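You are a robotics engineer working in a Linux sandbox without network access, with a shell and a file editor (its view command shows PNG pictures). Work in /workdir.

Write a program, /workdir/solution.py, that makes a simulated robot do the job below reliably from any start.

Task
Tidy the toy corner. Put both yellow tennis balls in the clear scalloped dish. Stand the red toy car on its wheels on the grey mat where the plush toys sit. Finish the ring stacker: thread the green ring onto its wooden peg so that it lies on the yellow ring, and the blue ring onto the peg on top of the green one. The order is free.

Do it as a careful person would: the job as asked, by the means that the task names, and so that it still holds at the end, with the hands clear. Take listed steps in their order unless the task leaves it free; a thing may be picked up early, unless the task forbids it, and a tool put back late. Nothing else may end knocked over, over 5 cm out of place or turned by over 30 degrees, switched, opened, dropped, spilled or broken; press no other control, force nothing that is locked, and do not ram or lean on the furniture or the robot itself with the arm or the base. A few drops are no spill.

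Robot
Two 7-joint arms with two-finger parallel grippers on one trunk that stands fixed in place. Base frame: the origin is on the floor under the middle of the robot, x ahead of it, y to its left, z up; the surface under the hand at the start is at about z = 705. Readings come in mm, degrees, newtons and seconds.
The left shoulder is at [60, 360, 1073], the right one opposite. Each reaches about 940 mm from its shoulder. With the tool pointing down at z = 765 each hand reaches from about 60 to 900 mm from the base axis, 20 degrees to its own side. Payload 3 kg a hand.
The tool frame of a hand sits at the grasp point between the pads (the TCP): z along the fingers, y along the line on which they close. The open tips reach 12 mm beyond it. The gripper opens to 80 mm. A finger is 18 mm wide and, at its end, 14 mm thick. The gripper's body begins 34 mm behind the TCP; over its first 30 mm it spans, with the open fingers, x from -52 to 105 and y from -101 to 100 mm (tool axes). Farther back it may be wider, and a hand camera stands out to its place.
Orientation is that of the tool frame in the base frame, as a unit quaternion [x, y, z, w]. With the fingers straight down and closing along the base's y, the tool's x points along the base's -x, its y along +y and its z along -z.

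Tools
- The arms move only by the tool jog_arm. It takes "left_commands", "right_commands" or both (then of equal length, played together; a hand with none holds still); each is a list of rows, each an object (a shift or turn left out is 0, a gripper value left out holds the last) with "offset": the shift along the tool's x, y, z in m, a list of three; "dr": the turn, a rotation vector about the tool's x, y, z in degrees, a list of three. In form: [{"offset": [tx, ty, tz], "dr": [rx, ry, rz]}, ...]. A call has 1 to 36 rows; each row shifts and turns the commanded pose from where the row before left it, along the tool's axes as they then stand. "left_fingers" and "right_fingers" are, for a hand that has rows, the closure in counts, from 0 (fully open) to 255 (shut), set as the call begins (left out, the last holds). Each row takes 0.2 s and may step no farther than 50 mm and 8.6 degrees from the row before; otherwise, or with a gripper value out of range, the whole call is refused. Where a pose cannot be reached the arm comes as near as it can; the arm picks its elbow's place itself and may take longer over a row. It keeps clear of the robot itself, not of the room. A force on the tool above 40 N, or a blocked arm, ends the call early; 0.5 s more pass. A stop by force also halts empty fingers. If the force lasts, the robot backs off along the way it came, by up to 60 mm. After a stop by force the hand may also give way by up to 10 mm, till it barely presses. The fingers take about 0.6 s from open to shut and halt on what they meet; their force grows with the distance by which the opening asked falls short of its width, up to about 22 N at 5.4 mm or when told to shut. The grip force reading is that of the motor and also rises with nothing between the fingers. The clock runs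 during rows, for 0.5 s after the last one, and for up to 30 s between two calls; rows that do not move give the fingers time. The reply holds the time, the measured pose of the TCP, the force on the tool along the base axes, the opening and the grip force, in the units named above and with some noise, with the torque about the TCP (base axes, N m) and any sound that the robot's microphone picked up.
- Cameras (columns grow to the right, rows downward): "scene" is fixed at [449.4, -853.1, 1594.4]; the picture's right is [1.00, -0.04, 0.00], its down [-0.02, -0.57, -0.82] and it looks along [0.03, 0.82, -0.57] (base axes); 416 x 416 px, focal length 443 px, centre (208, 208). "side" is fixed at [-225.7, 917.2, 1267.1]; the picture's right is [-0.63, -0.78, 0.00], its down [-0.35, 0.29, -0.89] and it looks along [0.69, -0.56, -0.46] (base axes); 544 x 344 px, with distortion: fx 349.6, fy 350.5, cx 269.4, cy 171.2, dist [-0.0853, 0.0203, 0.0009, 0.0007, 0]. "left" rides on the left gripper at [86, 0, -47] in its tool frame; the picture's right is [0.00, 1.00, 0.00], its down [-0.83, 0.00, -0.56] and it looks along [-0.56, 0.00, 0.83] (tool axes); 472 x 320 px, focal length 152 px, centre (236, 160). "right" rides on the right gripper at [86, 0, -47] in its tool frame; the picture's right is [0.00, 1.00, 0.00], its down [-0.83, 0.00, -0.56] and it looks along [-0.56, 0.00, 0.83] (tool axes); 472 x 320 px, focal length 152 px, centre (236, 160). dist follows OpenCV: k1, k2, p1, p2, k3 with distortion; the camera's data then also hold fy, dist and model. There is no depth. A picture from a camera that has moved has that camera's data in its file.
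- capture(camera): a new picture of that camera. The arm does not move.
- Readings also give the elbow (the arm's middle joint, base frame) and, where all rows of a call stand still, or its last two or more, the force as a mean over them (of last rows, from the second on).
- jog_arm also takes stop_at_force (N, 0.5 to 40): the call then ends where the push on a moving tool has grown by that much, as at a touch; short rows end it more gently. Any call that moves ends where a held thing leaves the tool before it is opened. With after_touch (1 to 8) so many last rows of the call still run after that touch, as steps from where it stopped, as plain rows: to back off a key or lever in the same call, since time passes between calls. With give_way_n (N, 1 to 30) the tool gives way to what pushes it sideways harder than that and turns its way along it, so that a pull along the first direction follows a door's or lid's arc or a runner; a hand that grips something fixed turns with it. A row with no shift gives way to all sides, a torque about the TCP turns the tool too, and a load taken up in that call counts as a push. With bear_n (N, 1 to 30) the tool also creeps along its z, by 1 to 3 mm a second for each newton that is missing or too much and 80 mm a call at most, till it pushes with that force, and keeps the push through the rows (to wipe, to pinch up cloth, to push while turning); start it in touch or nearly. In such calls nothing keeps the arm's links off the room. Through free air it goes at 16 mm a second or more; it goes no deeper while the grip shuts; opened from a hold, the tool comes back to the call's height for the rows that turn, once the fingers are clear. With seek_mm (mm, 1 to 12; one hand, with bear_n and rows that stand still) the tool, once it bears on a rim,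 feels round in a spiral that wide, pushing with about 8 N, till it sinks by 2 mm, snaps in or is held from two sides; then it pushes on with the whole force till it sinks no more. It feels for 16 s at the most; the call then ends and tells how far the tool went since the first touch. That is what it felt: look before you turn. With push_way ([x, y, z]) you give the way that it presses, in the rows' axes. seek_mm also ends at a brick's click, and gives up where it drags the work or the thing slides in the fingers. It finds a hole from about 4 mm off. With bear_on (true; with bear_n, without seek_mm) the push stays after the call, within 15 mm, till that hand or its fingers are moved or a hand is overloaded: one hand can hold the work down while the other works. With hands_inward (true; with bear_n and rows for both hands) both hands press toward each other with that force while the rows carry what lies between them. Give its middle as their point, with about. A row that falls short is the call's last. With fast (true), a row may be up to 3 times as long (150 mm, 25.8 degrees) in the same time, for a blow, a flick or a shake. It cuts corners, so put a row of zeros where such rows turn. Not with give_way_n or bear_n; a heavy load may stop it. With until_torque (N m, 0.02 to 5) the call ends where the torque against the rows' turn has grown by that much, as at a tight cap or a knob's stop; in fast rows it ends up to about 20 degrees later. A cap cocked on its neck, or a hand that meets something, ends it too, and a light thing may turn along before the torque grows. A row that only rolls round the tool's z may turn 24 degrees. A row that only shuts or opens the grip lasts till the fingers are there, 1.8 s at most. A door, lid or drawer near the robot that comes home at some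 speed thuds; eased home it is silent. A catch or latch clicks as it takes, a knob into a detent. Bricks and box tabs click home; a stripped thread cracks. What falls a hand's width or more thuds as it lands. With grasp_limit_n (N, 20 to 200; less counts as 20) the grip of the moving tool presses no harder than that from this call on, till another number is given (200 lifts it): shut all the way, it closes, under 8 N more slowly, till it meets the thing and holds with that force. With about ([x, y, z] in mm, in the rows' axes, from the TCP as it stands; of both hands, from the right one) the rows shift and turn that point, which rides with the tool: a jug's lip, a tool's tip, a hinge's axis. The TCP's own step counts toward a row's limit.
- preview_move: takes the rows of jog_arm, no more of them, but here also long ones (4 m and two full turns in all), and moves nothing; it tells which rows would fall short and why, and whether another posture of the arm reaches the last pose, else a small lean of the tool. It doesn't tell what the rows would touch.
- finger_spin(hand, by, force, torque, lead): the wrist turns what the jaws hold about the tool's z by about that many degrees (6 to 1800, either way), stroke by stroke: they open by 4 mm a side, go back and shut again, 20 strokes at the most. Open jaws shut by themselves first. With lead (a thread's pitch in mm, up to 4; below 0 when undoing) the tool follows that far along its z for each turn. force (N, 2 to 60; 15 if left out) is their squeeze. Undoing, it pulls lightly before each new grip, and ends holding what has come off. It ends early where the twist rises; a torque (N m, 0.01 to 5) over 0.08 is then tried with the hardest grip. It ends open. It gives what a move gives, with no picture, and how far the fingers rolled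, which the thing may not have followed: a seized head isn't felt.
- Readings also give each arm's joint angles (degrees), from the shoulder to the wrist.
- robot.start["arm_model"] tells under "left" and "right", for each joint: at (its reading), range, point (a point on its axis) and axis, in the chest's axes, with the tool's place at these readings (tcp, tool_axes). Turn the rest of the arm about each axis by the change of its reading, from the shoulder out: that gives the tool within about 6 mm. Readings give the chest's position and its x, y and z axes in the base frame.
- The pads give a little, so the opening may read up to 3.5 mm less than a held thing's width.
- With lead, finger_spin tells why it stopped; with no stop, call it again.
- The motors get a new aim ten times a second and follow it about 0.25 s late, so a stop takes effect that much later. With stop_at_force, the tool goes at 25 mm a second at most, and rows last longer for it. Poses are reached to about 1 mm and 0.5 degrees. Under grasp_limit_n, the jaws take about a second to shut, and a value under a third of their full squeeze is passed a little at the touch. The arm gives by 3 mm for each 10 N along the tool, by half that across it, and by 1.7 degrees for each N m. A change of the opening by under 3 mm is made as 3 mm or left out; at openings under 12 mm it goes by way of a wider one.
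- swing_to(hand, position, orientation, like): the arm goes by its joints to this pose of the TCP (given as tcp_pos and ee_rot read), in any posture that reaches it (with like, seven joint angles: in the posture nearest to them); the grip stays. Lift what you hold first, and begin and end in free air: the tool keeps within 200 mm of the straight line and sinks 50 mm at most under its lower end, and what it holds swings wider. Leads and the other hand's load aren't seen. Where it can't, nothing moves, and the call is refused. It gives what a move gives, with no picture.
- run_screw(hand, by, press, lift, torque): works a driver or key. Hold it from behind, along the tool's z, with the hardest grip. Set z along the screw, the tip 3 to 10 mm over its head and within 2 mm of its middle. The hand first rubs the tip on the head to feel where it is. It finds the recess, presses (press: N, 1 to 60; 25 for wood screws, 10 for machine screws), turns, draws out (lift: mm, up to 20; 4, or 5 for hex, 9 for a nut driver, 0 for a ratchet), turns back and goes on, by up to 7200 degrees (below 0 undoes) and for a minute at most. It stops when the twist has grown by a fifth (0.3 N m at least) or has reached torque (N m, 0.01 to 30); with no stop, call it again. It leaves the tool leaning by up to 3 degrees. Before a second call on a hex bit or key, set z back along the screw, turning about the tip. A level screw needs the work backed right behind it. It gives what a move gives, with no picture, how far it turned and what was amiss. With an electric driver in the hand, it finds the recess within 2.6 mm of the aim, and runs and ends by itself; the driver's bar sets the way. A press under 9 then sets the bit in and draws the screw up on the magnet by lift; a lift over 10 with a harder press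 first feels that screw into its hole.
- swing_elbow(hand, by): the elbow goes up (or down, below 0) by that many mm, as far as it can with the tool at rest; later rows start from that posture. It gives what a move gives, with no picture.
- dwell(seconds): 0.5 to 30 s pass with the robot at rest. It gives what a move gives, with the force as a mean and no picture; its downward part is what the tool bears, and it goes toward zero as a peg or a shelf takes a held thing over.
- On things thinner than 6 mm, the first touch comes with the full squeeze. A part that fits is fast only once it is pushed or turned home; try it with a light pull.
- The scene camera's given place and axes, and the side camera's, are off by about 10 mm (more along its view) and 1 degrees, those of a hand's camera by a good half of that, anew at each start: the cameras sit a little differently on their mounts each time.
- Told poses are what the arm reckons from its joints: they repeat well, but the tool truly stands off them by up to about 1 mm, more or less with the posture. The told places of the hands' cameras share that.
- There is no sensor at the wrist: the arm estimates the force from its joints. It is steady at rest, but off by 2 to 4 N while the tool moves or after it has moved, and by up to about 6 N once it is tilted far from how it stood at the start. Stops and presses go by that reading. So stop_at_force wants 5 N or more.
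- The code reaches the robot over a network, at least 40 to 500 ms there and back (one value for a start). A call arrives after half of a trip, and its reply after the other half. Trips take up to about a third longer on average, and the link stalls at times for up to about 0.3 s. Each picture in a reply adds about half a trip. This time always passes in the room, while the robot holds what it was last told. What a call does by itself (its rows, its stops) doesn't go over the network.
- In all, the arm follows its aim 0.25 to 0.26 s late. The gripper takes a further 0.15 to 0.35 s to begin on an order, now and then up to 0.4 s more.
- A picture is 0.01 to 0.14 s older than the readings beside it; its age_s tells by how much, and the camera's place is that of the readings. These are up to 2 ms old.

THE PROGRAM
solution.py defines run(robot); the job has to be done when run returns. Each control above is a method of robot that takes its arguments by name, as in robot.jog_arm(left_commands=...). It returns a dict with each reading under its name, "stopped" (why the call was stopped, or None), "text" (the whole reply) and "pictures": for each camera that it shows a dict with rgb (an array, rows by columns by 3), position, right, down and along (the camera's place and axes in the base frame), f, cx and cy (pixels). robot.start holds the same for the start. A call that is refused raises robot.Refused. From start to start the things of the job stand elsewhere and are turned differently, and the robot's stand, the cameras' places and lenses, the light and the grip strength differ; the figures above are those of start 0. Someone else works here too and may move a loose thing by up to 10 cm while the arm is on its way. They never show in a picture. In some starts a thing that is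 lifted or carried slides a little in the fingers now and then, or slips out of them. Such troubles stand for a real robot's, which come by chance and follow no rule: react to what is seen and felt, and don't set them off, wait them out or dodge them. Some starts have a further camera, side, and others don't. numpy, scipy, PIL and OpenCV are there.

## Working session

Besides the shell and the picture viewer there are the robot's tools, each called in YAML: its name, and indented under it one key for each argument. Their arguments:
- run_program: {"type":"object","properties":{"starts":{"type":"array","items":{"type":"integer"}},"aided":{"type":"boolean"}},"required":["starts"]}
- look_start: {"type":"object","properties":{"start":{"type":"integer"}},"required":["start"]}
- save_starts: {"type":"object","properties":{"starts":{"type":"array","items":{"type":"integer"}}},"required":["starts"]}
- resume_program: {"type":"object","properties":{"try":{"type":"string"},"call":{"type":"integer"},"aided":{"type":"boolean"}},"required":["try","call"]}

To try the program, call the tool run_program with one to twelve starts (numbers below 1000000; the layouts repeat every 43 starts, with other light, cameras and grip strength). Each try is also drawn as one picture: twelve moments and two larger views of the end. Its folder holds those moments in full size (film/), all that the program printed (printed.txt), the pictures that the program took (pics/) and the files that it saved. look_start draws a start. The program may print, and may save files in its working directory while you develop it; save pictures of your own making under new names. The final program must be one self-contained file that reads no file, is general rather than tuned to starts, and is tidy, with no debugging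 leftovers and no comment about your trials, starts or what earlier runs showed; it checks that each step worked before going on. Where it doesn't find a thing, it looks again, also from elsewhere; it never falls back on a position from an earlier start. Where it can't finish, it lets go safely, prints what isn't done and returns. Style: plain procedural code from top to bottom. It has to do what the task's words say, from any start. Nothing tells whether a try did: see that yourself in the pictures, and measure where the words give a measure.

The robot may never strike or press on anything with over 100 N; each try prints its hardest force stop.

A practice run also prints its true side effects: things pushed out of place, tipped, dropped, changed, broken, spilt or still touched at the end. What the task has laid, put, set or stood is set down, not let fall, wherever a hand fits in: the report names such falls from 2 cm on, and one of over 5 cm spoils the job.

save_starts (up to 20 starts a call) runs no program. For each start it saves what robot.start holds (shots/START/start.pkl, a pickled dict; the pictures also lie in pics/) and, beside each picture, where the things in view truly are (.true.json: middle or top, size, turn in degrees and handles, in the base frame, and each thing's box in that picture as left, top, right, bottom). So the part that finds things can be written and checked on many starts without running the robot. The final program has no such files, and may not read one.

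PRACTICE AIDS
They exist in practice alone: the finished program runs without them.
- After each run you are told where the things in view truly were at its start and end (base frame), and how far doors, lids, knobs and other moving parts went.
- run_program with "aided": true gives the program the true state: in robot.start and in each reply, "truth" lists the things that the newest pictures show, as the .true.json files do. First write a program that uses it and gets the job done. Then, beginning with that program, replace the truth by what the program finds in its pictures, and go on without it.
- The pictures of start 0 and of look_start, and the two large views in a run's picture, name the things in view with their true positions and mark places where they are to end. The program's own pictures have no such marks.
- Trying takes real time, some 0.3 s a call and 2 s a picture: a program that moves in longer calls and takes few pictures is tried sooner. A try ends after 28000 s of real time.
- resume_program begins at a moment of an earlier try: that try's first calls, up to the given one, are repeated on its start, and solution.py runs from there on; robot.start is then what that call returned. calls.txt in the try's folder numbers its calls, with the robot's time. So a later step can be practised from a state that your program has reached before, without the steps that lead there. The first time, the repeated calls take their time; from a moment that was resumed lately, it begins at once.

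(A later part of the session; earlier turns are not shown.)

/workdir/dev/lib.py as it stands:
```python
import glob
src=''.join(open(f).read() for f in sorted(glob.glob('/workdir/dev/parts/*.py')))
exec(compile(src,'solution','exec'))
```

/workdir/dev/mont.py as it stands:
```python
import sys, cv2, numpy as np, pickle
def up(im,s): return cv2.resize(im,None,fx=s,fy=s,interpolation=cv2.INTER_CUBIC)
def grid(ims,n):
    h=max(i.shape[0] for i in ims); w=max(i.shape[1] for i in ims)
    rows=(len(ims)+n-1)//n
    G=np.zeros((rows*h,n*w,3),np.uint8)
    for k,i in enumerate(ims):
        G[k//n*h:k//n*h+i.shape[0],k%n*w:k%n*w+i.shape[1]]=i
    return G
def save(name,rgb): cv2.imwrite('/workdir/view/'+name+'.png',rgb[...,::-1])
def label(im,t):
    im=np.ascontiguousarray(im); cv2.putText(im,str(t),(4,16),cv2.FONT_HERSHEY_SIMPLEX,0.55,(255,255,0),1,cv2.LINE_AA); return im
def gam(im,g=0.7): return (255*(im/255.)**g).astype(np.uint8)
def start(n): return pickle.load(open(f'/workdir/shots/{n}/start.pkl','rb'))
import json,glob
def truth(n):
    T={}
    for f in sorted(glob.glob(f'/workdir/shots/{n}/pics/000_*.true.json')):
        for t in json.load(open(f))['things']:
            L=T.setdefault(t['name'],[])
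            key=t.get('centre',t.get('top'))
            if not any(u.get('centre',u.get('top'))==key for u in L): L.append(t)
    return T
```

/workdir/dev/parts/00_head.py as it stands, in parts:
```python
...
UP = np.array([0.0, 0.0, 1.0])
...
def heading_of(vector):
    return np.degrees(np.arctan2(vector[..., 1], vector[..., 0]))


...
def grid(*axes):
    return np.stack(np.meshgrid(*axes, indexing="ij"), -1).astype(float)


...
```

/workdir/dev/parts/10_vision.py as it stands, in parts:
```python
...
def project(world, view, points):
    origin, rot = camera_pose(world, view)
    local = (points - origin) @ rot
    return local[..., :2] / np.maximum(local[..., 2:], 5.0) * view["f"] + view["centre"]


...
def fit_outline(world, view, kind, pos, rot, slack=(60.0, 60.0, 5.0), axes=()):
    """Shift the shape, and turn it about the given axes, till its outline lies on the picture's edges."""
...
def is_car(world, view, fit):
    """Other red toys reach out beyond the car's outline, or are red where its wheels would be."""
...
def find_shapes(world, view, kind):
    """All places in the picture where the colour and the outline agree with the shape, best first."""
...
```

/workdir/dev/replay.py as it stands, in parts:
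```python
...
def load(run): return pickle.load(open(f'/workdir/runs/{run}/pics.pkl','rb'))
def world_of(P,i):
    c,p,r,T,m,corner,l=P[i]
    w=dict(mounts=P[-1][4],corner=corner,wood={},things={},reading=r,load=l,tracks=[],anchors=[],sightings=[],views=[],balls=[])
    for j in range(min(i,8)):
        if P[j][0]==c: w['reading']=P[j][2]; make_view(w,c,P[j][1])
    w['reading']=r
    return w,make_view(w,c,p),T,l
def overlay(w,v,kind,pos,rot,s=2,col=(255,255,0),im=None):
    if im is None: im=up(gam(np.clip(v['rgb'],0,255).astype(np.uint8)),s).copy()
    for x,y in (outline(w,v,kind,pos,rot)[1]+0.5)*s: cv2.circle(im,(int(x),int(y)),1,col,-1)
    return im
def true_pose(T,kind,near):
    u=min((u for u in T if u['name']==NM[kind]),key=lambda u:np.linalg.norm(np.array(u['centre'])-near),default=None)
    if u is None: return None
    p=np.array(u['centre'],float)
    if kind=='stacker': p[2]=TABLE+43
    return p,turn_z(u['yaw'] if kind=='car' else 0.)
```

run_program:
  starts: [6,8,9,10,11,12,13,14,15,17,18]
  aided: true

```text
start 6: the program ran to its end; ended at 275 s after 136 calls; force stops 0; side effects: none; picture: runs/008_start6/film.png
truly, at the start (base frame, mm): tennis ball middle [625.0, 467.0, 738.0], turned 175.0 degrees; clear scalloped dish middle [487.0, 159.0, 720.0], turned 132.0 degrees; tennis ball middle [338.0, 554.0, 738.0], turned 109.0 degrees; toy car middle [941.0, 192.0, 736.0], turned 87.0 degrees; grey top top [865.0, 459.0, 705.0], turned -90.0 degrees; green stacking ring middle [354.0, -137.0, 714.0], turned -160.0 degrees; ring stacker middle [838.0, -49.0, 776.0], turned -128.0 degrees; blue stacking ring middle [682.0, -142.0, 714.0], turned 76.0 degrees
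truly, at the end (base frame, mm): tennis ball middle [531.0, 145.0, 742.0], turned -156.0 degrees; clear scalloped dish middle [487.0, 159.0, 720.0], turned 132.0 degrees; tennis ball middle [453.0, 158.0, 742.0], turned 109.0 degrees; toy car middle [816.0, 386.0, 736.0], turned 168.0 degrees; grey top top [865.0, 459.0, 705.0], turned -90.0 degrees; green stacking ring middle [839.0, -47.0, 784.0], turned -137.0 degrees; ring stacker middle [838.0, -49.0, 776.0], turned -128.0 degrees; blue stacking ring middle [838.0, -48.0, 802.0], turned 90.0 degrees; green hexagon block middle [608.0, -499.0, 724.0], turned -39.0 degrees
truly, parts that move: left birch drawer slides from 0 (shut) to 304 (open) mm: 0 at the start, 0 to 0 on the way, 0 at the end; shape sorter lid turns from 0 (shut) to 115 (open) degrees: -0 at the start, -0 to -0 on the way, -0 at the end; front wheels of the red toy car turns from 0 (shut) to 360 (open) degrees: -0 at the start, -5.4 to 0.4 on the way, -2.7 at the end; rear wheels of the red toy car turns from 0 (shut) to 360 (open) degrees: -0 at the start, -5.9 to 154.8 on the way, 154.1 at the end; music box drum turns from 0 (shut) to 360 (open) degrees: 0 at the start, 0 to 0 on the way, 0 at the end
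end t275 pics 37 cpu 56

start 8: the program ran to its end; ended at 284 s after 134 calls; force stops 0; side effects: none; picture: runs/008_start8/film.png
truly, at the start (base frame, mm): tennis ball middle [504.0, 658.0, 738.0], turned 97.0 degrees; clear scalloped dish middle [500.0, 354.0, 720.0], turned -90.0 degrees; tennis ball middle [260.0, 619.0, 738.0], turned 42.0 degrees; toy car middle [951.0, 227.0, 736.0], turned 100.0 degrees; grey top top [865.0, 558.0, 705.0], turned -90.0 degrees; green stacking ring middle [366.0, 72.0, 714.0], turned 41.0 degrees; ring stacker middle [782.0, -1.0, 776.0], turned -47.0 degrees; blue stacking ring middle [486.0, 180.0, 714.0], turned -173.0 degrees
truly, at the end (base frame, mm): tennis ball middle [535.0, 389.0, 742.0], turned 97.0 degrees; clear scalloped dish middle [500.0, 354.0, 720.0], turned -90.0 degrees; tennis ball middle [460.0, 352.0, 742.0], turned 42.0 degrees; toy car middle [805.0, 486.0, 736.0], turned 179.0 degrees; grey top top [865.0, 558.0, 705.0], turned -90.0 degrees; green stacking ring middle [782.0, -1.0, 784.0], turned 41.0 degrees; ring stacker middle [782.0, -1.0, 776.0], turned -47.0 degrees; blue stacking ring middle [782.0, -2.0, 802.0], turned 175.0 degrees; glockenspiel mallet middle [512.0, -570.0, 713.0], turned -90.0 degrees
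truly, parts that move: shape sorter lid turns from 0 (shut) to 115 (open) degrees: -0 at the start, -0 to -0 on the way, -0 at the end; rear wheels of the red toy car turns from 0 (shut) to 360 (open) degrees: 0 at the start, 0 to 183.5 on the way, 183 at the end; front wheels of the red toy car turns from 0 (shut) to 360 (open) degrees: 0 at the start, -1.2 to 0 on the way, -1.2 at the end
end t284 pics 39 cpu 58

start 9: the program ran to its end; ended at 339 s after 167 calls; force stops 0; side effects: none; picture: runs/008_start9/film.png
truly, at the start (base frame, mm): tennis ball middle [611.0, 319.0, 738.0], turned -33.0 degrees; clear scalloped dish middle [550.0, -87.0, 720.0], turned -90.0 degrees; tennis ball middle [478.0, 170.0, 738.0], turned 44.0 degrees; toy car middle [925.0, -134.0, 736.0], turned -46.0 degrees; grey top top [915.0, 308.0, 705.0], turned -90.0 degrees; green stacking ring middle [353.0, -101.0, 714.0], turned 153.0 degrees; ring stacker middle [682.0, -289.0, 776.0], turned -13.0 degrees; blue stacking ring middle [530.0, -427.0, 714.0], turned -90.0 degrees; yellow stacking ring middle [682.0, -289.0, 766.0], turned -13.0 degrees; orange stacking ring middle [682.0, -289.0, 748.0], turned -13.0 degrees; red stacking ring middle [682.0, -289.0, 730.0], turned -13.0 degrees; red cube block middle [680.0, -490.0, 721.0], turned -90.0 degrees; blue cylinder block middle [658.0, -543.0, 724.0], turned -73.0 degrees; shape sorter lid middle [813.0, -565.0, 794.0], turned to -0.0 degrees (shut 0.0, open 115.0); rear wheels of the red toy car middle [900.0, -108.0, 721.0], turned to -0.0 degrees (shut 0.0, open 360.0); front wheels of the red toy car middle [950.0, -160.0, 721.0], turned to -0.0 degrees (shut 0.0, open 360.0)
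truly, at the end (base frame, mm): tennis ball middle [559.0, -55.0, 742.0], turned -33.0 degrees; clear scalloped dish middle [550.0, -87.0, 720.0], turned -90.0 degrees; tennis ball middle [514.0, -123.0, 742.0], turned -4.0 degrees; toy car middle [855.0, 233.0, 736.0], turned -131.0 degrees; grey top top [915.0, 308.0, 705.0], turned -90.0 degrees; green stacking ring middle [682.0, -288.0, 784.0], turned 153.0 degrees; ring stacker middle [682.0, -289.0, 776.0], turned -13.0 degrees; blue stacking ring middle [683.0, -289.0, 802.0], turned -82.0 degrees
truly, parts that move: shape sorter lid turns from 0 (shut) to 115 (open) degrees: -0 at the start, -0 to -0 on the way, -0 at the end; rear wheels of the red toy car turns from 0 (shut) to 360 (open) degrees: -0 at the start, -323.3 to -0 on the way, -323.3 at the end; front wheels of the red toy car turns from 0 (shut) to 360 (open) degrees: -0 at the start, -324.3 to -0 on the way, -253.9 at the end
t54 grasp car right drag False (0.2s)
t59 approach car FAILED (2.4s)
t72 forget car@[ 926. -133.  736.] (0.0s)
end t339 pics 47 cpu 78

start 10: the program ran to its end; ended at 276 s after 136 calls; force stops 0; side effects: none; picture: runs/008_start10/film.png
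truly, at the start (base frame, mm): tennis ball middle [581.0, 607.0, 738.0], turned 41.0 degrees; clear scalloped dish middle [550.0, 367.0, 720.0], turned -90.0 degrees; tennis ball middle [402.0, 593.0, 738.0], turned -92.0 degrees; toy car middle [916.0, 232.0, 736.0], turned -131.0 degrees; grey top top [915.0, 509.0, 705.0], turned -90.0 degrees; green stacking ring middle [372.0, 76.0, 714.0], turned -71.0 degrees; ring stacker middle [686.0, 56.0, 776.0], turned 85.0 degrees; blue stacking ring middle [565.0, -49.0, 714.0], turned -8.0 degrees; yellow stacking ring middle [686.0, 56.0, 766.0], turned 85.0 degrees; orange stacking ring middle [686.0, 56.0, 748.0], turned 85.0 degrees
truly, at the end (base frame, mm): tennis ball middle [594.0, 378.0, 742.0], turned 41.0 degrees; clear scalloped dish middle [550.0, 367.0, 720.0], turned -90.0 degrees; tennis ball middle [514.0, 387.0, 742.0], turned -92.0 degrees; toy car middle [837.0, 437.0, 736.0], turned -178.0 degrees; grey top top [915.0, 509.0, 705.0], turned -90.0 degrees; green stacking ring middle [686.0, 54.0, 784.0], turned -76.0 degrees; ring stacker middle [686.0, 56.0, 776.0], turned 85.0 degrees; blue stacking ring middle [686.0, 56.0, 802.0], turned -8.0 degrees
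truly, parts that move: left birch drawer slides from 0 (shut) to 304 (open) mm: 0 at the start, 0 to 0 on the way, 0 at the end; shape sorter lid turns from 0 (shut) to 115 (open) degrees: -0 at the start, -0 to -0 on the way, -0 at the end; front wheels of the red toy car turns from 0 (shut) to 360 (open) degrees: -0 at the start, -3.1 to -0 on the way, -1.4 at the end; rear wheels of the red toy car turns from 0 (shut) to 360 (open) degrees: -0 at the start, -4.6 to 94.6 on the way, 94 at the end
t56 grasp car left drag False (0.2s)
t68 grasp car left drag False (0.2s)
end t276 pics 40 cpu 55

start 11: the program ran to its end; ended at 261 s after 126 calls; force stops 0; side effects: none; picture: runs/008_start11/film.png
truly, at the start (base frame, mm): tennis ball middle [604.0, 210.0, 738.0], turned 126.0 degrees; clear scalloped dish middle [550.0, 29.0, 720.0], turned -90.0 degrees; tennis ball middle [489.0, 298.0, 738.0], turned 91.0 degrees; toy car middle [619.0, -150.0, 736.0], turned 14.0 degrees; grey top top [915.0, 208.0, 705.0], turned -90.0 degrees; green stacking ring middle [380.0, -284.0, 714.0], turned -91.0 degrees; ring stacker middle [847.0, -296.0, 776.0], turned 84.0 degrees; blue stacking ring middle [708.0, -350.0, 714.0], turned 124.0 degrees; rear wheels of the red toy car middle [584.0, -159.0, 721.0], turned to 0.0 degrees (shut 0.0, open 360.0); front wheels of the red toy car middle [654.0, -141.0, 721.0], turned to 0.0 degrees (shut 0.0, open 360.0); yellow stacking ring middle [847.0, -296.0, 766.0], turned 84.0 degrees; red cube block middle [680.0, -590.0, 721.0], turned -90.0 degrees; orange stacking ring middle [847.0, -296.0, 748.0], turned 84.0 degrees; red stacking ring middle [847.0, -296.0, 730.0], turned 84.0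 degrees; blue cylinder block middle [658.0, -643.0, 724.0], turned -73.0 degrees
truly, at the end (base frame, mm): tennis ball middle [559.0, 62.0, 742.0], turned 126.0 degrees; clear scalloped dish middle [550.0, 29.0, 720.0], turned -90.0 degrees; tennis ball middle [533.0, -19.0, 742.0], turned 78.0 degrees; toy car middle [857.0, 137.0, 736.0], turned 14.0 degrees; grey top top [915.0, 208.0, 705.0], turned -90.0 degrees; green stacking ring middle [848.0, -298.0, 784.0], turned -69.0 degrees; ring stacker middle [847.0, -296.0, 776.0], turned 84.0 degrees; blue stacking ring middle [847.0, -297.0, 802.0], turned 124.0 degrees
truly, parts that move: rear wheels of the red toy car turns from 0 (shut) to 360 (open) degrees: 0 at the start, -0.3 to 0.1 on the way, -0.3 at the end; front wheels of the red toy car turns from 0 (shut) to 360 (open) degrees: 0 at the start, -1.9 to 0.3 on the way, -1.9 at the end; shape sorter lid turns from 0 (shut) to 115 (open) degrees: -0 at the start, -0 to -0 on the way, -0 at the end
t0 plan_route NONE (0.5s)
t87 grasp green right place False (0.1s)
end t261 pics 36 cpu 61

start 12: the program ran to its end; ended at 238 s after 122 calls; force stops 0; side effects: none; picture: runs/008_start12/film.png
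truly, at the start (base frame, mm): tennis ball middle [606.0, 323.0, 738.0], turned -71.0 degrees; clear scalloped dish middle [600.0, 118.0, 720.0], turned -90.0 degrees; tennis ball middle [468.0, 352.0, 738.0], turned 69.0 degrees; toy car middle [804.0, -6.0, 736.0], turned 129.0 degrees; grey top top [965.0, 258.0, 705.0], turned -90.0 degrees; green stacking ring middle [366.0, -100.0, 714.0], turned -61.0 degrees; ring stacker middle [760.0, -318.0, 776.0], turned -94.0 degrees; blue stacking ring middle [753.0, -144.0, 714.0], turned 126.0 degrees; yellow stacking ring middle [760.0, -318.0, 766.0], turned -94.0 degrees; orange stacking ring middle [760.0, -318.0, 748.0], turned -94.0 degrees; red stacking ring middle [760.0, -318.0, 730.0], turned -94.0 degrees; rear wheels of the red toy car middle [827.0, -34.0, 721.0], turned to -0.0 degrees (shut 0.0, open 360.0); front wheels of the red toy car middle [781.0, 22.0, 721.0], turned to -0.0 degrees (shut 0.0, open 360.0)
truly, at the end (base frame, mm): tennis ball middle [621.0, 75.0, 742.0], turned -75.0 degrees; clear scalloped dish middle [600.0, 118.0, 720.0], turned -90.0 degrees; tennis ball middle [564.0, 136.0, 742.0], turned 69.0 degrees; toy car middle [897.0, 185.0, 736.0], turned 128.0 degrees; grey top top [965.0, 258.0, 705.0], turned -90.0 degrees; green stacking ring middle [761.0, -319.0, 784.0], turned -58.0 degrees; ring stacker middle [760.0, -318.0, 776.0], turned -94.0 degrees; blue stacking ring middle [760.0, -319.0, 802.0], turned 126.0 degrees
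truly, parts that move: rear wheels of the red toy car turns from 0 (shut) to 360 (open) degrees: -0 at the start, -2.3 to 0.9 on the way, 0.9 at the end; front wheels of the red toy car turns from 0 (shut) to 360 (open) degrees: -0 at the start, -0 to 3.7 on the way, 3.7 at the end; left birch drawer slides from 0 (shut) to 304 (open) mm: 0 at the start, 0 to 0 on the way, 0 at the end; shape sorter lid turns from 0 (shut) to 115 (open) degrees: -0 at the start, -0 to -0 on the way, -0 at the end; top grey drawer slides from 0 (shut) to 296 (open) mm: 0 at the start, 0 to 0 on the way, 0 at the end; middle grey drawer slides from 0 (shut) to 296 (open) mm: 0 at the start, 0 to 0 on the way, 0 at the end
t81 grasp green right place False (0.1s)
end t238 pics 36 cpu 59

start 13: the program ran to its end; ended at 291 s after 139 calls; force stops 0; side effects: none; picture: runs/008_start13/film.png
truly, at the start (base frame, mm): tennis ball middle [585.0, 387.0, 738.0], turned -82.0 degrees; clear scalloped dish middle [635.0, 150.0, 720.0], turned 93.0 degrees; tennis ball middle [332.0, 361.0, 738.0], turned 117.0 degrees; toy car middle [874.0, -75.0, 736.0], turned -153.0 degrees; grey top top [865.0, 459.0, 705.0], turned -90.0 degrees; green stacking ring middle [339.0, -347.0, 714.0], turned 141.0 degrees; ring stacker middle [650.0, -230.0, 776.0], turned -90.0 degrees; blue stacking ring middle [523.0, -153.0, 714.0], turned -87.0 degrees; yellow stacking ring middle [650.0, -230.0, 766.0], turned -90.0 degrees; orange stacking ring middle [650.0, -230.0, 748.0], turned -90.0 degrees; red stacking ring middle [650.0, -230.0, 730.0], turned -90.0 degrees; red cube block middle [630.0, -340.0, 721.0], turned -90.0 degrees; blue cylinder block middle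 [608.0, -393.0, 724.0], turned -73.0 degrees; front wheels of the red toy car middle [842.0, -92.0, 721.0], turned to 0.0 degrees (shut 0.0, open 360.0)
truly, at the end (base frame, mm): tennis ball middle [668.0, 111.0, 742.0], turned -82.0 degrees; clear scalloped dish middle [635.0, 150.0, 720.0], turned 94.0 degrees; tennis ball middle [604.0, 164.0, 742.0], turned 117.0 degrees; toy car middle [805.0, 383.0, 736.0], turned -153.0 degrees; grey top top [865.0, 459.0, 705.0], turned -90.0 degrees; green stacking ring middle [649.0, -230.0, 784.0], turned 143.0 degrees; ring stacker middle [650.0, -230.0, 776.0], turned -90.0 degrees; blue stacking ring middle [650.0, -229.0, 802.0], turned -87.0 degrees; green hexagon block middle [608.0, -499.0, 724.0], turned -39.0 degrees
truly, parts that move: front wheels of the red toy car turns from 0 (shut) to 360 (open) degrees: 0 at the start, 0 to 542.8 on the way, 515 at the end; shape sorter lid turns from 0 (shut) to 115 (open) degrees: -0 at the start, -0 to -0 on the way, -0 at the end; rear wheels of the red toy car turns from 0 (shut) to 360 (open) degrees: 0 at the start, 0 to 730.6 on the way, 244.9 at the end
solution.py:1466: RuntimeWarning: invalid value encountered in arccos
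  _wrap('plan_pick',lambda a,r:'%s@%s '%(a[1]['kind'],a[1]['pos'].round())+('NONE' if r is None else '%s %s c%.1f head %.0f lean %.0f -> %s'%(r['side'],r['use'],r['cost'],heading_of(r['option']['rot'][:,0]),np.degrees(np.arccos(-r['option']['rot'][2,2])),r['place'].round())),lambda r:r is None)
t212 STOP jog_arm stopped in row 1 (left hand): the held thing left the tool; the comman
end t291 pics 39 cpu 65

start 14: the program ran to its end; ended at 256 s after 116 calls; force stops 0; side effects: none; picture: runs/008_start14/film.png
truly, at the start (base frame, mm): tennis ball middle [489.0, 321.0, 738.0], turned -141.0 degrees; clear scalloped dish middle [641.0, -109.0, 720.0], turned -171.0 degrees; tennis ball middle [393.0, -57.0, 738.0], turned 51.0 degrees; toy car middle [790.0, -398.0, 736.0], turned 67.0 degrees; grey top top [865.0, 208.0, 705.0], turned -90.0 degrees; green stacking ring middle [377.0, -361.0, 714.0], turned -126.0 degrees; ring stacker middle [647.0, -401.0, 776.0], turned 89.0 degrees; blue stacking ring middle [518.0, -348.0, 714.0], turned -80.0 degrees; yellow stacking ring middle [647.0, -401.0, 766.0], turned 89.0 degrees; orange stacking ring middle [647.0, -401.0, 748.0], turned 89.0 degrees; red stacking ring middle [647.0, -401.0, 730.0], turned 89.0 degrees; grey plush raccoon middle [1019.0, 176.0, 795.0]; left birch drawer middle [381.0, -306.0, 591.0], slid to 0.0 (shut 0.0, open 304.0); red plush dog middle [1017.0, 356.0, 808.0]; red cube block middle [630.0, -590.0, 721.0], turned -90.0 degrees
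truly, at the end (base frame, mm): tennis ball middle [687.0, -112.0, 742.0], turned -177.0 degrees; clear scalloped dish middle [641.0, -109.0, 720.0], turned -171.0 degrees; tennis ball middle [609.0, -95.0, 742.0], turned 52.0 degrees; toy car middle [766.0, 135.0, 736.0], turned -159.0 degrees; grey top top [865.0, 208.0, 705.0], turned -90.0 degrees; green stacking ring middle [646.0, -400.0, 784.0], turned -143.0 degrees; ring stacker middle [647.0, -401.0, 776.0], turned 89.0 degrees; blue stacking ring middle [647.0, -402.0, 802.0], turned -77.0 degrees; yellow stacking ring middle [647.0, -401.0, 766.0], turned 89.0 degrees
truly, parts that move: left birch drawer slides from 0 (shut) to 304 (open) mm: 0 at the start, 0 to 0 on the way, 0 at the end; rear wheels of the red toy car turns from 0 (shut) to 360 (open) degrees: 0 at the start, -0.5 to 2.2 on the way, 2.2 at the end; shape sorter lid turns from 0 (shut) to 115 (open) degrees: -0 at the start, -0 to -0 on the way, -0 at the end; front wheels of the red toy car turns from 0 (shut) to 360 (open) degrees: 0 at the start, -4.9 to 0 on the way, -3.5 at the end
end t256 pics 33 cpu 54

start 15: the program ran to its end; ended at 297 s after 143 calls; force stops 0; side effects: none; picture: runs/008_start15/film.png
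truly, at the start (base frame, mm): tennis ball middle [522.0, 276.0, 738.0], turned -22.0 degrees; clear scalloped dish middle [624.0, -103.0, 720.0], turned -100.0 degrees; tennis ball middle [426.0, 166.0, 738.0], turned -20.0 degrees; toy car middle [896.0, -395.0, 736.0], turned -59.0 degrees; grey top top [915.0, 208.0, 705.0], turned -90.0 degrees; green stacking ring middle [330.0, -290.0, 714.0], turned 82.0 degrees; ring stacker middle [657.0, -395.0, 776.0], turned -153.0 degrees; blue stacking ring middle [530.0, -494.0, 714.0], turned -90.0 degrees; yellow stacking ring middle [657.0, -395.0, 766.0], turned -153.0 degrees; orange stacking ring middle [657.0, -395.0, 748.0], turned -153.0 degrees; red stacking ring middle [657.0, -395.0, 730.0], turned -153.0 degrees; left birch drawer middle [431.0, -306.0, 591.0], slid to 0.0 (shut 0.0, open 304.0)
truly, at the end (base frame, mm): tennis ball middle [598.0, -80.0, 742.0], turned -22.0 degrees; clear scalloped dish middle [624.0, -103.0, 720.0], turned -100.0 degrees; tennis ball middle [670.0, -118.0, 742.0], turned -99.0 degrees; toy car middle [815.0, 180.0, 736.0], turned -59.0 degrees; grey top top [915.0, 208.0, 705.0], turned -90.0 degrees; green stacking ring middle [658.0, -396.0, 784.0], turned 99.0 degrees; ring stacker middle [657.0, -395.0, 776.0], turned -153.0 degrees; blue stacking ring middle [657.0, -396.0, 802.0], turned -90.0 degrees
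truly, parts that move: left birch drawer slides from 0 (shut) to 304 (open) mm: 0 at the start, 0 to 0 on the way, 0 at the end; rear wheels of the red toy car turns from 0 (shut) to 360 (open) degrees: 0 at the start, -1.3 to 0.2 on the way, -0 at the end; front wheels of the red toy car turns from 0 (shut) to 360 (open) degrees: 0 at the start, -0.6 to 0.4 on the way, 0.2 at the end; shape sorter lid turns from 0 (shut) to 115 (open) degrees: -0 at the start, -0 to -0 on the way, -0 at the end; top grey drawer slides from 0 (shut) to 296 (open) mm: 0 at the start, 0 to 0 on the way, 0 at the end; middle grey drawer slides from 0 (shut) to 296 (open) mm: 0 at the start, 0 to 0 on the way, 0 at the end
t138 grasp green right place False (0.1s)
end t297 pics 40 cpu 68

start 17: the program ran to its end; ended at 263 s after 129 calls; force stops 0; side effects: none; picture: runs/008_start17/film.png
truly, at the start (base frame, mm): tennis ball middle [518.0, 361.0, 738.0], turned 16.0 degrees; clear scalloped dish middle [550.0, 186.0, 720.0], turned -90.0 degrees; tennis ball middle [329.0, 380.0, 738.0], turned -65.0 degrees; toy car middle [879.0, 49.0, 736.0], turned -118.0 degrees; grey top top [915.0, 308.0, 705.0], turned -90.0 degrees; green stacking ring middle [416.0, -188.0, 714.0], turned -56.0 degrees; ring stacker middle [566.0, -139.0, 776.0], turned 22.0 degrees; blue stacking ring middle [657.0, -274.0, 714.0], turned -115.0 degrees; yellow stacking ring middle [566.0, -139.0, 766.0], turned 22.0 degrees; orange stacking ring middle [566.0, -139.0, 748.0], turned 22.0 degrees; red stacking ring middle [566.0, -139.0, 730.0], turned 22.0 degrees; front wheels of the red toy car middle [862.0, 17.0, 721.0], turned to -0.0 degrees (shut 0.0, open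 360.0)
truly, at the end (base frame, mm): tennis ball middle [528.0, 218.0, 742.0], turned 16.0 degrees; clear scalloped dish middle [550.0, 186.0, 720.0], turned -90.0 degrees; tennis ball middle [558.0, 140.0, 742.0], turned -115.0 degrees; toy car middle [856.0, 234.0, 736.0], turned -22.0 degrees; grey top top [915.0, 308.0, 705.0], turned -90.0 degrees; green stacking ring middle [567.0, -139.0, 784.0], turned -56.0 degrees; ring stacker middle [566.0, -139.0, 776.0], turned 22.0 degrees; blue stacking ring middle [566.0, -138.0, 802.0], turned -115.0 degrees
truly, parts that move: front wheels of the red toy car turns from 0 (shut) to 360 (open) degrees: -0 at the start, -32.7 to -0 on the way, -32.7 at the end; shape sorter lid turns from 0 (shut) to 115 (open) degrees: -0 at the start, -0 to -0 on the way, -0 at the end; left birch drawer slides from 0 (shut) to 304 (open) mm: 0 at the start, 0 to 0 on the way, 0 at the end; rear wheels of the red toy car turns from 0 (shut) to 360 (open) degrees: -0 at the start, -0.1 to 3.2 on the way, 1.5 at the end; top grey drawer slides from 0 (shut) to 296 (open) mm: 0 at the start, 0 to 0 on the way, 0 at the end; middle grey drawer slides from 0 (shut) to 296 (open) mm: 0 at the start, 0 to 0 on the way, 0 at the end
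end t263 pics 34 cpu 49

start 18: the program ran to its end; ended at 275 s after 129 calls; force stops 0; side effects: none; picture: runs/008_start18/film.png
truly, at the start (base frame, mm): tennis ball middle [510.0, -7.0, 738.0], turned 159.0 degrees; clear scalloped dish middle [500.0, -198.0, 720.0], turned -90.0 degrees; tennis ball middle [245.0, 45.0, 738.0], turned -57.0 degrees; toy car middle [877.0, -349.0, 736.0], turned 85.0 degrees; grey top top [865.0, 209.0, 705.0], turned -90.0 degrees; green stacking ring middle [338.0, -368.0, 714.0], turned -162.0 degrees; ring stacker middle [650.0, -478.0, 776.0], turned -90.0 degrees; blue stacking ring middle [520.0, -402.0, 714.0], turned -61.0 degrees; yellow stacking ring middle [650.0, -478.0, 766.0], turned -90.0 degrees; orange stacking ring middle [650.0, -478.0, 748.0], turned -90.0 degrees; red stacking ring middle [650.0, -478.0, 730.0], turned -90.0 degrees; red cube block middle [630.0, -590.0, 721.0], turned -90.0 degrees; blue cylinder block middle [608.0, -643.0, 724.0], turned -73.0 degrees
truly, at the end (base frame, mm): tennis ball middle [503.0, -169.0, 742.0], turned 159.0 degrees; clear scalloped dish middle [500.0, -198.0, 720.0], turned -90.0 degrees; tennis ball middle [498.0, -250.0, 742.0], turned -125.0 degrees; toy car middle [768.0, 124.0, 736.0], turned 64.0 degrees; grey top top [865.0, 209.0, 705.0], turned -90.0 degrees; green stacking ring middle [651.0, -478.0, 784.0], turned -151.0 degrees; ring stacker middle [650.0, -478.0, 776.0], turned -90.0 degrees; blue stacking ring middle [649.0, -478.0, 802.0], turned -71.0 degrees; yellow stacking ring middle [650.0, -478.0, 766.0], turned -90.0 degrees
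truly, parts that move: shape sorter lid turns from 0 (shut) to 115 (open) degrees: -0 at the start, -0 to -0 on the way, -0 at the end; rear wheels of the red toy car turns from 0 (shut) to 360 (open) degrees: 0 at the start, 0 to 39.1 on the way, 39.1 at the end; front wheels of the red toy car turns from 0 (shut) to 360 (open) degrees: 0 at the start, -0.3 to 5.6 on the way, 5.6 at the end
end t275 pics 36 cpu 58
```

```bash
cd /workdir; sed -n '/plan_pick/,$p' runs/008_start9/log.txt | grep -v swing_to | head -32 | cut -c1-200; echo; sed -n '/plan_pick/,$p' runs/008_start10/log.txt | grep -v swing_to | head -28 | cut -c1-200; echo;  sed -n '/plan_pick/,$p' runs/008_start13/log.txt | grep -v swing_to | head -30 | cut -c1-200; grep -B7 -A8 STOP runs/008_start13/log.txt | cut -c1-200
```

```text
t35 plan_pick car@[ 928. -132.  736.] right drag c30.3 head 41 lean 46 -> [810. -70. 736.] (1.7s)
 #22 look 7 right ma(q0.62 d363)@[711.  86. 705.] ca(q0.94 d214)[0.1 0.6]y-0
t45 plan_pick car@[ 925. -133.  736.] right drag c27.8 head 44 lean 38 -> [810. -70. 736.] (1.6s)
  #23 t48 jog_arm r 2  p [ 852.9 -153.8  864.4] q [13, 53, 2, 78, 47, 22, 110]  F [-1.4, 0.7, 1.0] w 80.0  
  #24 t50 jog_arm r 1 80 p [ 852.8 -153.5  864.5] q [13, 53, 2, 78, 47, 22, 110]  F [-1.2, 0.4, 0.9] w 55.0  
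  #25 t52 jog_arm r 7  p [ 852.7 -153.1  764.3] q [11, 66, 6, 69, 49, 18, 104]  F [-0.5, 0.7, 1.4] w 55.0  
 #26 look 8 right ca?(q0.73 d128)[0.2 0.1]y1
      moved toy car [925.0, -134.0, 736.0] -> [864.0, -70.0, 736.0]
  #27 t54 jog_arm r 7  p [ 852.5 -152.9  863.5] q [13, 53, 2, 78, 47, 22, 109]  F [-1.2, 2.2, 0.7] w 55.0  
t54 grasp car right drag False (0.2s)
t54 plan_pick car@[ 926. -133.  736.] right drag c27.1 head 44 lean 38 -> [ 840. -100.  736.] (1.6s)
  #28 t56 jog_arm r 1 0 p [ 852.5 -152.9  863.7] q [13, 53, 2, 78, 47, 22, 109]  F [-0.9, 1.9, 1.1] w 80.0  
 #31 look 9 right ma(q0.55 d363)@[711.  86. 705.] ca?(q0.95 d218)[-0.2  1.1]y-0
t59 approach car FAILED (2.4s)
 #33 look 10 right bl(q0.56 d443)[-0.1 -1.4] di(q0.65 d339)[-0.9 -2.4]
 #38 look 11 right ma(q0.46 d452)@[711.  86. 705.] ca(q0.95 d314)[-0.1  0.7]y-0
t72 forget car@[ 926. -133.  736.] (0.0s)
t72 check_on car False (2.8s)
t72 plan_pick car@[864. -69. 736.] right drag c19.5 head 44 lean 30 -> [ 795. -130.  736.] (0.7s)
 #40 look 12 right ma(q0.62 d301)@[712.  86. 705.] ca(q0.97 d208)[-0.1  1. ]y-0
t76 plan_pick car@[864. -69. 736.] right drag c19.2 head 44 lean 30 -> [ 795. -115.  736.] (0.8s)
  #41 t78 jog_arm r 1  p [795.4 -83.9 867.3] q [-10, 54, 35, 88, -30, 20, -192]  F [-0.6, 0.7, -0.4] w 80.0  
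  #42 t79 jog_arm r 1 80 p [795.4 -84.1 867.7] q [-10, 54, 35, 88, -30, 20, -192]  F [-0.5, 1.3, -0.1] w 55.0  
  #43 t81 jog_arm r 7  p [796.6 -84.  767.3] q [-6, 66, 30, 81, -33, 14, -192]  F [-0.3, 0.0, 0.9] w 55.0  
 #44 look 13 right ca(q0.76 d115)[-1.   1.1]y-1
  #45 t84 jog_arm r 10  p [811.7 -66.5 725.3] q [-1, 75, 29, 69, -32, 16, -192]  F [0.3, 1.6, 1.7] w 55.0  
  #46 t85 jog_arm r 1 255 p [811.6 -66.6 725.2] q [-1, 75, 29, 69, -33, 16, -192]  F [0.2, 1.8, 1.5] w 32.2  
t85 grasp car right drag True (0.2s)
  #47 t91 jog_arm r 18  p [780.9 -78.7 725.6] q [42, 71, -24, 67, -10, 38, -93]  F [0.8, 1.5, 1.9] w 32.2  
t91 carry drag [ 806.5 -104.3  736.2] (1.2s)
  #48 t92 jog_arm r 1 80 p [780.9 -78.7 725.5] q [42, 71, -24, 67, -10, 38, -93]  F [1.0, 1.2, 0.8] w 55.0  
  #49 t95 jog_arm r 10  p [763.9 -61.3 868.4] q [47, 53, -27, 79, -11, 45, -96]  F [0.4, 0.4, -1.0] w 55.0  

t39 plan_pick car@[919. 234. 737.] left drag c18.5 head -39 lean 46 -> [840. 275. 736.] (0.6s)
 #23 look 7 left st(q0.64 d323)[0.5 0. ] ca(q0.76 d215)[2.4 2.5]y-0
t47 plan_pick car@[918. 234. 736.] left drag c17.8 head -41 lean 46 -> [825. 230. 736.] (0.7s)
  #24 t50 jog_arm l 1  p [840.2 253.6 859.5] q [-8, 50, 21, 87, 58, 14, 85]  F [0.9, -0.6, -0.3] w 79.9  
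  #25 t51 jog_arm l 1 80 p [840.2 253.6 859.5] q [-8, 50, 21, 87, 58, 14, 86]  F [1.3, -0.5, -0.7] w 55.1  
  #26 t53 jog_arm l 7  p [841.5 254.3 759.6] q [-9, 64, 24, 78, 60, 11, 77]  F [1.2, 0.0, -1.4] w 55.1  
 #27 look 8 left 
  #28 t56 jog_arm l 7  p [841.3 254.4 858.8] q [-8, 50, 21, 87, 59, 14, 85]  F [-0.1, -0.1, -1.2] w 55.1  
t56 grasp car left drag False (0.2s)
t56 plan_pick car@[918. 234. 736.] left drag c17.3 head -41 lean 46 -> [840. 245. 736.] (0.7s)
  #29 t58 jog_arm l 1 0 p [841.3 254.2 859.1] q [-8, 50, 21, 87, 59, 14, 85]  F [-0.2, -0.2, -0.9] w 79.9  
 #31 look 9 left st(q0.65 d324)[ 0.4 -0. ] ca(q0.72 d214)[2.2 2.3]y0
t60 plan_pick car@[918. 234. 736.] left drag c17.3 head -41 lean 46 -> [840. 275. 736.] (0.7s)
  #32 t62 jog_arm l 1  p [840.7 253.5 859.3] q [-8, 50, 20, 87, 58, 14, 86]  F [0.8, -0.7, -1.5] w 79.9  
  #33 t63 jog_arm l 1 80 p [841.  253.  858.9] q [-8, 50, 20, 87, 58, 14, 86]  F [0.9, -0.5, -1.1] w 55.1  
  #34 t66 jog_arm l 7  p [841.  253.1 760. ] q [-9, 64, 25, 78, 61, 11, 76]  F [1.8, 0.1, -1.2] w 55.1  
 #35 look 10 left 
  #36 t68 jog_arm l 7  p [840.8 254.4 859.2] q [-8, 50, 20, 87, 59, 15, 85]  F [0.6, 0.5, -0.3] w 55.1  
t68 grasp car left drag False (0.2s)
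t68 plan_pick car@[918. 234. 736.] left drag c16.8 head -41 lean 46 -> [840. 260. 736.] (0.7s)
  #37 t70 jog_arm l 1 0 p [840.9 254.4 859.2] q [-8, 50, 20, 87, 59, 15, 85]  F [0.6, 0.5, -0.2] w 79.9  
 #39 look 11 left st(q0.66 d325)[ 0.4 -0. ] ca(q0.74 d215)[2.3 2.3]y0
t72 plan_pick car@[918. 234. 736.] left drag c17.0 head -41 lean 46 -> [840. 260. 736.] (0.8s)
  #40 t74 jog_arm l 1  p [841.1 252.6 859.4] q [-8, 50, 20, 87, 59, 14, 86]  F [0.4, 0.5, -0.4] w 79.9  
  #41 t76 jog_arm l 1 80 p [841.1 252.6 859.4] q [-8, 50, 20, 87, 59, 14, 86]  F [0.4, 0.5, -0.4] w 55.1  
  #42 t78 jog_arm l 7  p [841.6 253.4 759.2] q [-9, 64, 24, 78, 62, 10, 76]  F [0.8, 0.6, -0.8] w 55.1  
 #43 look 12 left ca(q0.63 d116)[1.5 1.8]y-0
  #44 t81 jog_arm l 10  p [866.7 229.8 724.5] q [-3, 73, 20, 65, 57, 14, 83]  F [0.1, -0.7, -1.2] w 55.1  

t36 plan_pick car@[875. -74. 736.] right shift c23.1 head 26 lean 24 -> [450. -10. 736.] (2.6s)
 #24 look 7 right di(q0.47 d414)[-1.6 -2.9] ca(q0.95 d231)[ 0.5 -0.1]y0
t49 plan_pick car@[875. -75. 736.] right shift c21.4 head 27 lean 24 -> [450.   5. 736.] (2.5s)
  #25 t53 jog_arm r 1  p [854.3 -85.8 893. ] q [14, 56, 7, 67, -2, 34, -189]  F [0.9, 0.0, -1.4] w 79.9  
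  #26 t55 jog_arm r 7  p [853.6 -85.2 793. ] q [14, 67, 7, 61, -4, 28, -188]  F [1.5, 1.5, -1.1] w 79.9  
 #27 look 8 right ca(q0.79 d140)[1.5 0.5]y0
  #28 t58 jog_arm r 11  p [872.2 -76.1 746.9] q [16, 85, 8, 34, -4, 37, -190]  F [-0.4, 1.1, 0.7] w 79.9  
  #29 t60 jog_arm r 1 255 p [872.3 -76.4 746.7] q [16, 85, 8, 34, -4, 37, -190]  F [-0.7, 1.5, 0.5] w 38.2  
t60 grasp car right shift True (0.2s)
  #30 t67 jog_arm r 29  p [447.8 -11.4 765.3] q [57, 34, -11, 142, 9, -18, -168]  F [1.0, 2.6, 0.8] w 37.8  
 #31 look 9 right caH[-4.9 -2.6 18.6]y0
      moved toy car [874.0, -75.0, 736.0] -> [456.0, -7.0, 736.0]
t67 carry shift [450. -10. 736.] (1.3s)
  #32 t68 jog_arm r 1  p [446.4 -12.1 765.4] q [57, 33, -11, 142, 9, -18, -168]  F [1.3, 0.6, 0.5] w 37.8  
  #33 t69 jog_arm r 9  p [446.6 -11.8 765.4] q [57, 34, -11, 142, 9, -18, -168]  F [0.3, 0.7, -1.0] w 37.8 stopped in row 2 (right hand): the force on the tool changed by as much as was asked; the com
t69 glide short by [-0.1 -0.  32.7] (0.0s)
  #34 t70 jog_arm r 9  p [446.8 -11.7 765.6] q [57, 33, -11, 142, 9, -17, -167]  F [0.0, 0.6, 0.2] w 37.8 stopped in row 2 (right hand): the force on the tool changed by as much as was asked; the comm
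t70 glide short by [ 0.1  0.1 32.9] (0.0s)
t70 lower True z 18.9 (0.0s)
  #35 t72 jog_arm r 1 0 p [446.3 -12.  765.3] q [57, 33, -11, 142, 9, -17, -167]  F [0.0, 0.5, -0.5] w 79.9  
  #36 t75 jog_arm r 10  p [428.6 -21.3 911.5] q [108, 9, -62, 151, 6, 2, -166]  F [0.0, 0.9, -0.9] w 79.9  
 #37 look 10 right di(q0.73 d326)[-1.6 -2.7] st(q0.59 d378)[-0.2 -1.1] bl(q0.86 d328)[-0.8 -1.4] ba(q0.53 d462)[-1.7 -0.1] ca(q1.00 d248)[-0.1 -0.3]y-0
t75 plan_pick car@[455.  -7. 736.] left place c5.8 head -153 lean nan -> [807. 415. 736.] (2.5s)
 #43 look 11 left di(q0.76 d377)[-1.8 -2.7] st(q0.70 d382)[-0.2 -1.1] ba(q0.80 d525)[-1.2  0.1] bl(q0.78 d295)[-0.6 -1.5] ba(q0.61 d461)[-1.8 -0.2] ca(q0.98 d212)[-0.5  0.4]y-0
t89 plan_pick car@[455.  -7. 736.] left place c5.0 head -153 lean 0 -> [806. 400. 736.] (1.3s)
  #44 t92 jog_arm l 1  p [457.2  -4.9 892.9] q [49, 14, -6, 130, 2, 36, 68]  F [-1.1, 0.7, -0.6] w 79.9  
  #45 t94 jog_arm l 7  p [457.6  -4.7 792.9] q [48, 27, -4, 128, 5, 24, 66]  F [-0.2, -0.6, 0.3] w 79.9  
 #46 look 12 left di(q0.63 d333)[-1.7 -3. ] bl(q0.67 d213)[-1.  -0.4] ca(q0.85 d127)[-1.4  0.5]y1
  #47 t97 jog_arm l 11  p [455.9  -4.8 743.5] q [47, 35, -4, 126, 6, 19, 66]  F [-0.4, -0.8, 0.3] w 79.9  
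  #48 t99 jog_arm l 1 255 p [455.7  -4.6 743. ] q [47, 35, -4, 126, 6, 19, 66]  F [-0.5, -0.9, 0.1] w 38.2  
 #96 look 27 left ba(q0.93 d231)[-1.2 -0.3]
t202 plan_pick ball@[331. 361. 738.] left place c4.2 head 165 lean 45 -> [602. 165. 743.] (1.4s)
  #97 t205 jog_arm l 3  p [367.7 351.5 876.9] q [10, 8, -4, 142, -6, 75, -6]  F [-1.1, 0.6, 0.1] w 79.9  
  #98 t207 jog_arm l 7  p [367.6 350.6 775.6] q [10, 24, -4, 140, -6, 61, -4]  F [-1.4, -0.3, -0.6] w 79.9  
 #99 look 28 left ba(q0.95 d128)[-1.5 -0.3]
  #100 t210 jog_arm l 10  p [333.2 360.8 740.9] q [9, 27, -4, 145, -7, 53, -4]  F [-0.1, 0.1, 0.7] w 79.9  
  #101 t212 jog_arm l 1 255 p [333.2 360.8 740.7] q [9, 27, -4, 145, -7, 53, -4]  F [-0.6, 0.2, 0.9] w 46.4 stopped in row 1 (left hand): the held thing left the tool; the commanded pose is now the me
t212 STOP jog_arm stopped in row 1 (left hand): the held thing left the tool; the comman
t212 grasp ball left place True (0.1s)
  #102 t215 jog_arm l 11  p [460.8 268.1 761. ] q [13, 36, 1, 118, -2, 71, -1]  F [-1.1, 0.4, -2.1] w 42.8  
 #103 look 29 scene ma(q0.51 d1358)@[661. 235. 705.] di(q0.83 d1280)[-1.4 -3.4] bl(q0.87 d1032)[-0.5 -1.3] baH[-0.7  0.8  7.3] ca(q0.96 d1436)[-0.3  0.1]y0 bl?(q0.87 d1032)[-6.1 33.1]
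  #104 t220 jog_arm l 13  p [604.2 164.3 785.4] q [17, 58, 3, 71, 0, 96, 4]  F [-1.8, 0.8, -1.7] w 42.8  
 #105 look 30 left ba(q0.86 d254)[-1.5 -0.3] baH[-1.3  1.   6.7]
t220 carry place [602.4 164.6 743. ] (2.6s)
  #106 t223 jog_arm l 10  p [605.9 164.4 746.3] q [17, 63, 3, 68, 0, 94, 4]  F [-0.8, 0.1, 0.5] w 42.8  
t223 lower True z 0.6 (0.0s)
```

```bash
cd /workdir/dev; cat > t_show.py <<'E'
from replay import *
run,kind=sys.argv[1:3]; P=load(run); ims=[]
for i in map(int,sys.argv[3:]):
    w,v,T,l=world_of(P,i-1)
    tp=true_pose(T,kind,v['told_pos'])
    im=None
    if tp is not None:
        im=overlay(w,v,kind,*tp,s=2)
        f=fit_outline(w,v,kind,*tp,axes=[UP] if kind=='car' else [])
        print(i,'from truth',None if f is None else (f['pos']-tp[0],round(f['quality'],2),is_car(w,v,f) if kind=='car' else ''))
        c=project(w,v,tp[0])*2
    else: im=up(gam(np.clip(v['rgb'],0,255).astype(np.uint8)),2).copy(); c=np.array(im.shape[1::-1])/2
    for f in find_shapes(w,v,kind):
        print('    found',f['pos'],'q%.2f m%.2f'%(f['quality'],f['match']),'yaw %.0f'%heading_of(f['rot'][:,0]),'' if tp is None else 'true yaw %.0f'%heading_of(tp[1][:,0]))
        im=overlay(w,v,kind,f['pos'],f['rot'],s=2,col=(0,255,255),im=im)
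    x,y=np.clip(c.astype(int)-(210,150),0,np.array(im.shape[1::-1])-(420,300)); ims.append(label(im[y:y+300,x:x+420],i))
save('show',mont.grid(ims,3))
E
python3 t_show.py 008_start10 car 7 8 12
```

```text
7 from truth (array([ 3.2,  3.3, -2.7]), np.float64(0.75), np.True_)
    found [919.2 235.3 733.3] q0.76 m0.99 yaw -131 true yaw -131
    found [1075.1  -33.7  734.2] q0.40 m0.77 yaw 41 true yaw -131
8 from truth (array([-7.5,  3.2,  7.8]), np.float64(0.54), np.True_)
    found [917.  234.9 737.1] q0.65 m0.96 yaw -132 true yaw -131
12 from truth (array([-7.2,  2.8,  7.6]), np.float64(0.55), np.True_)
    found [917.1 234.5 737.3] q0.55 m0.96 yaw -132 true yaw -131
```

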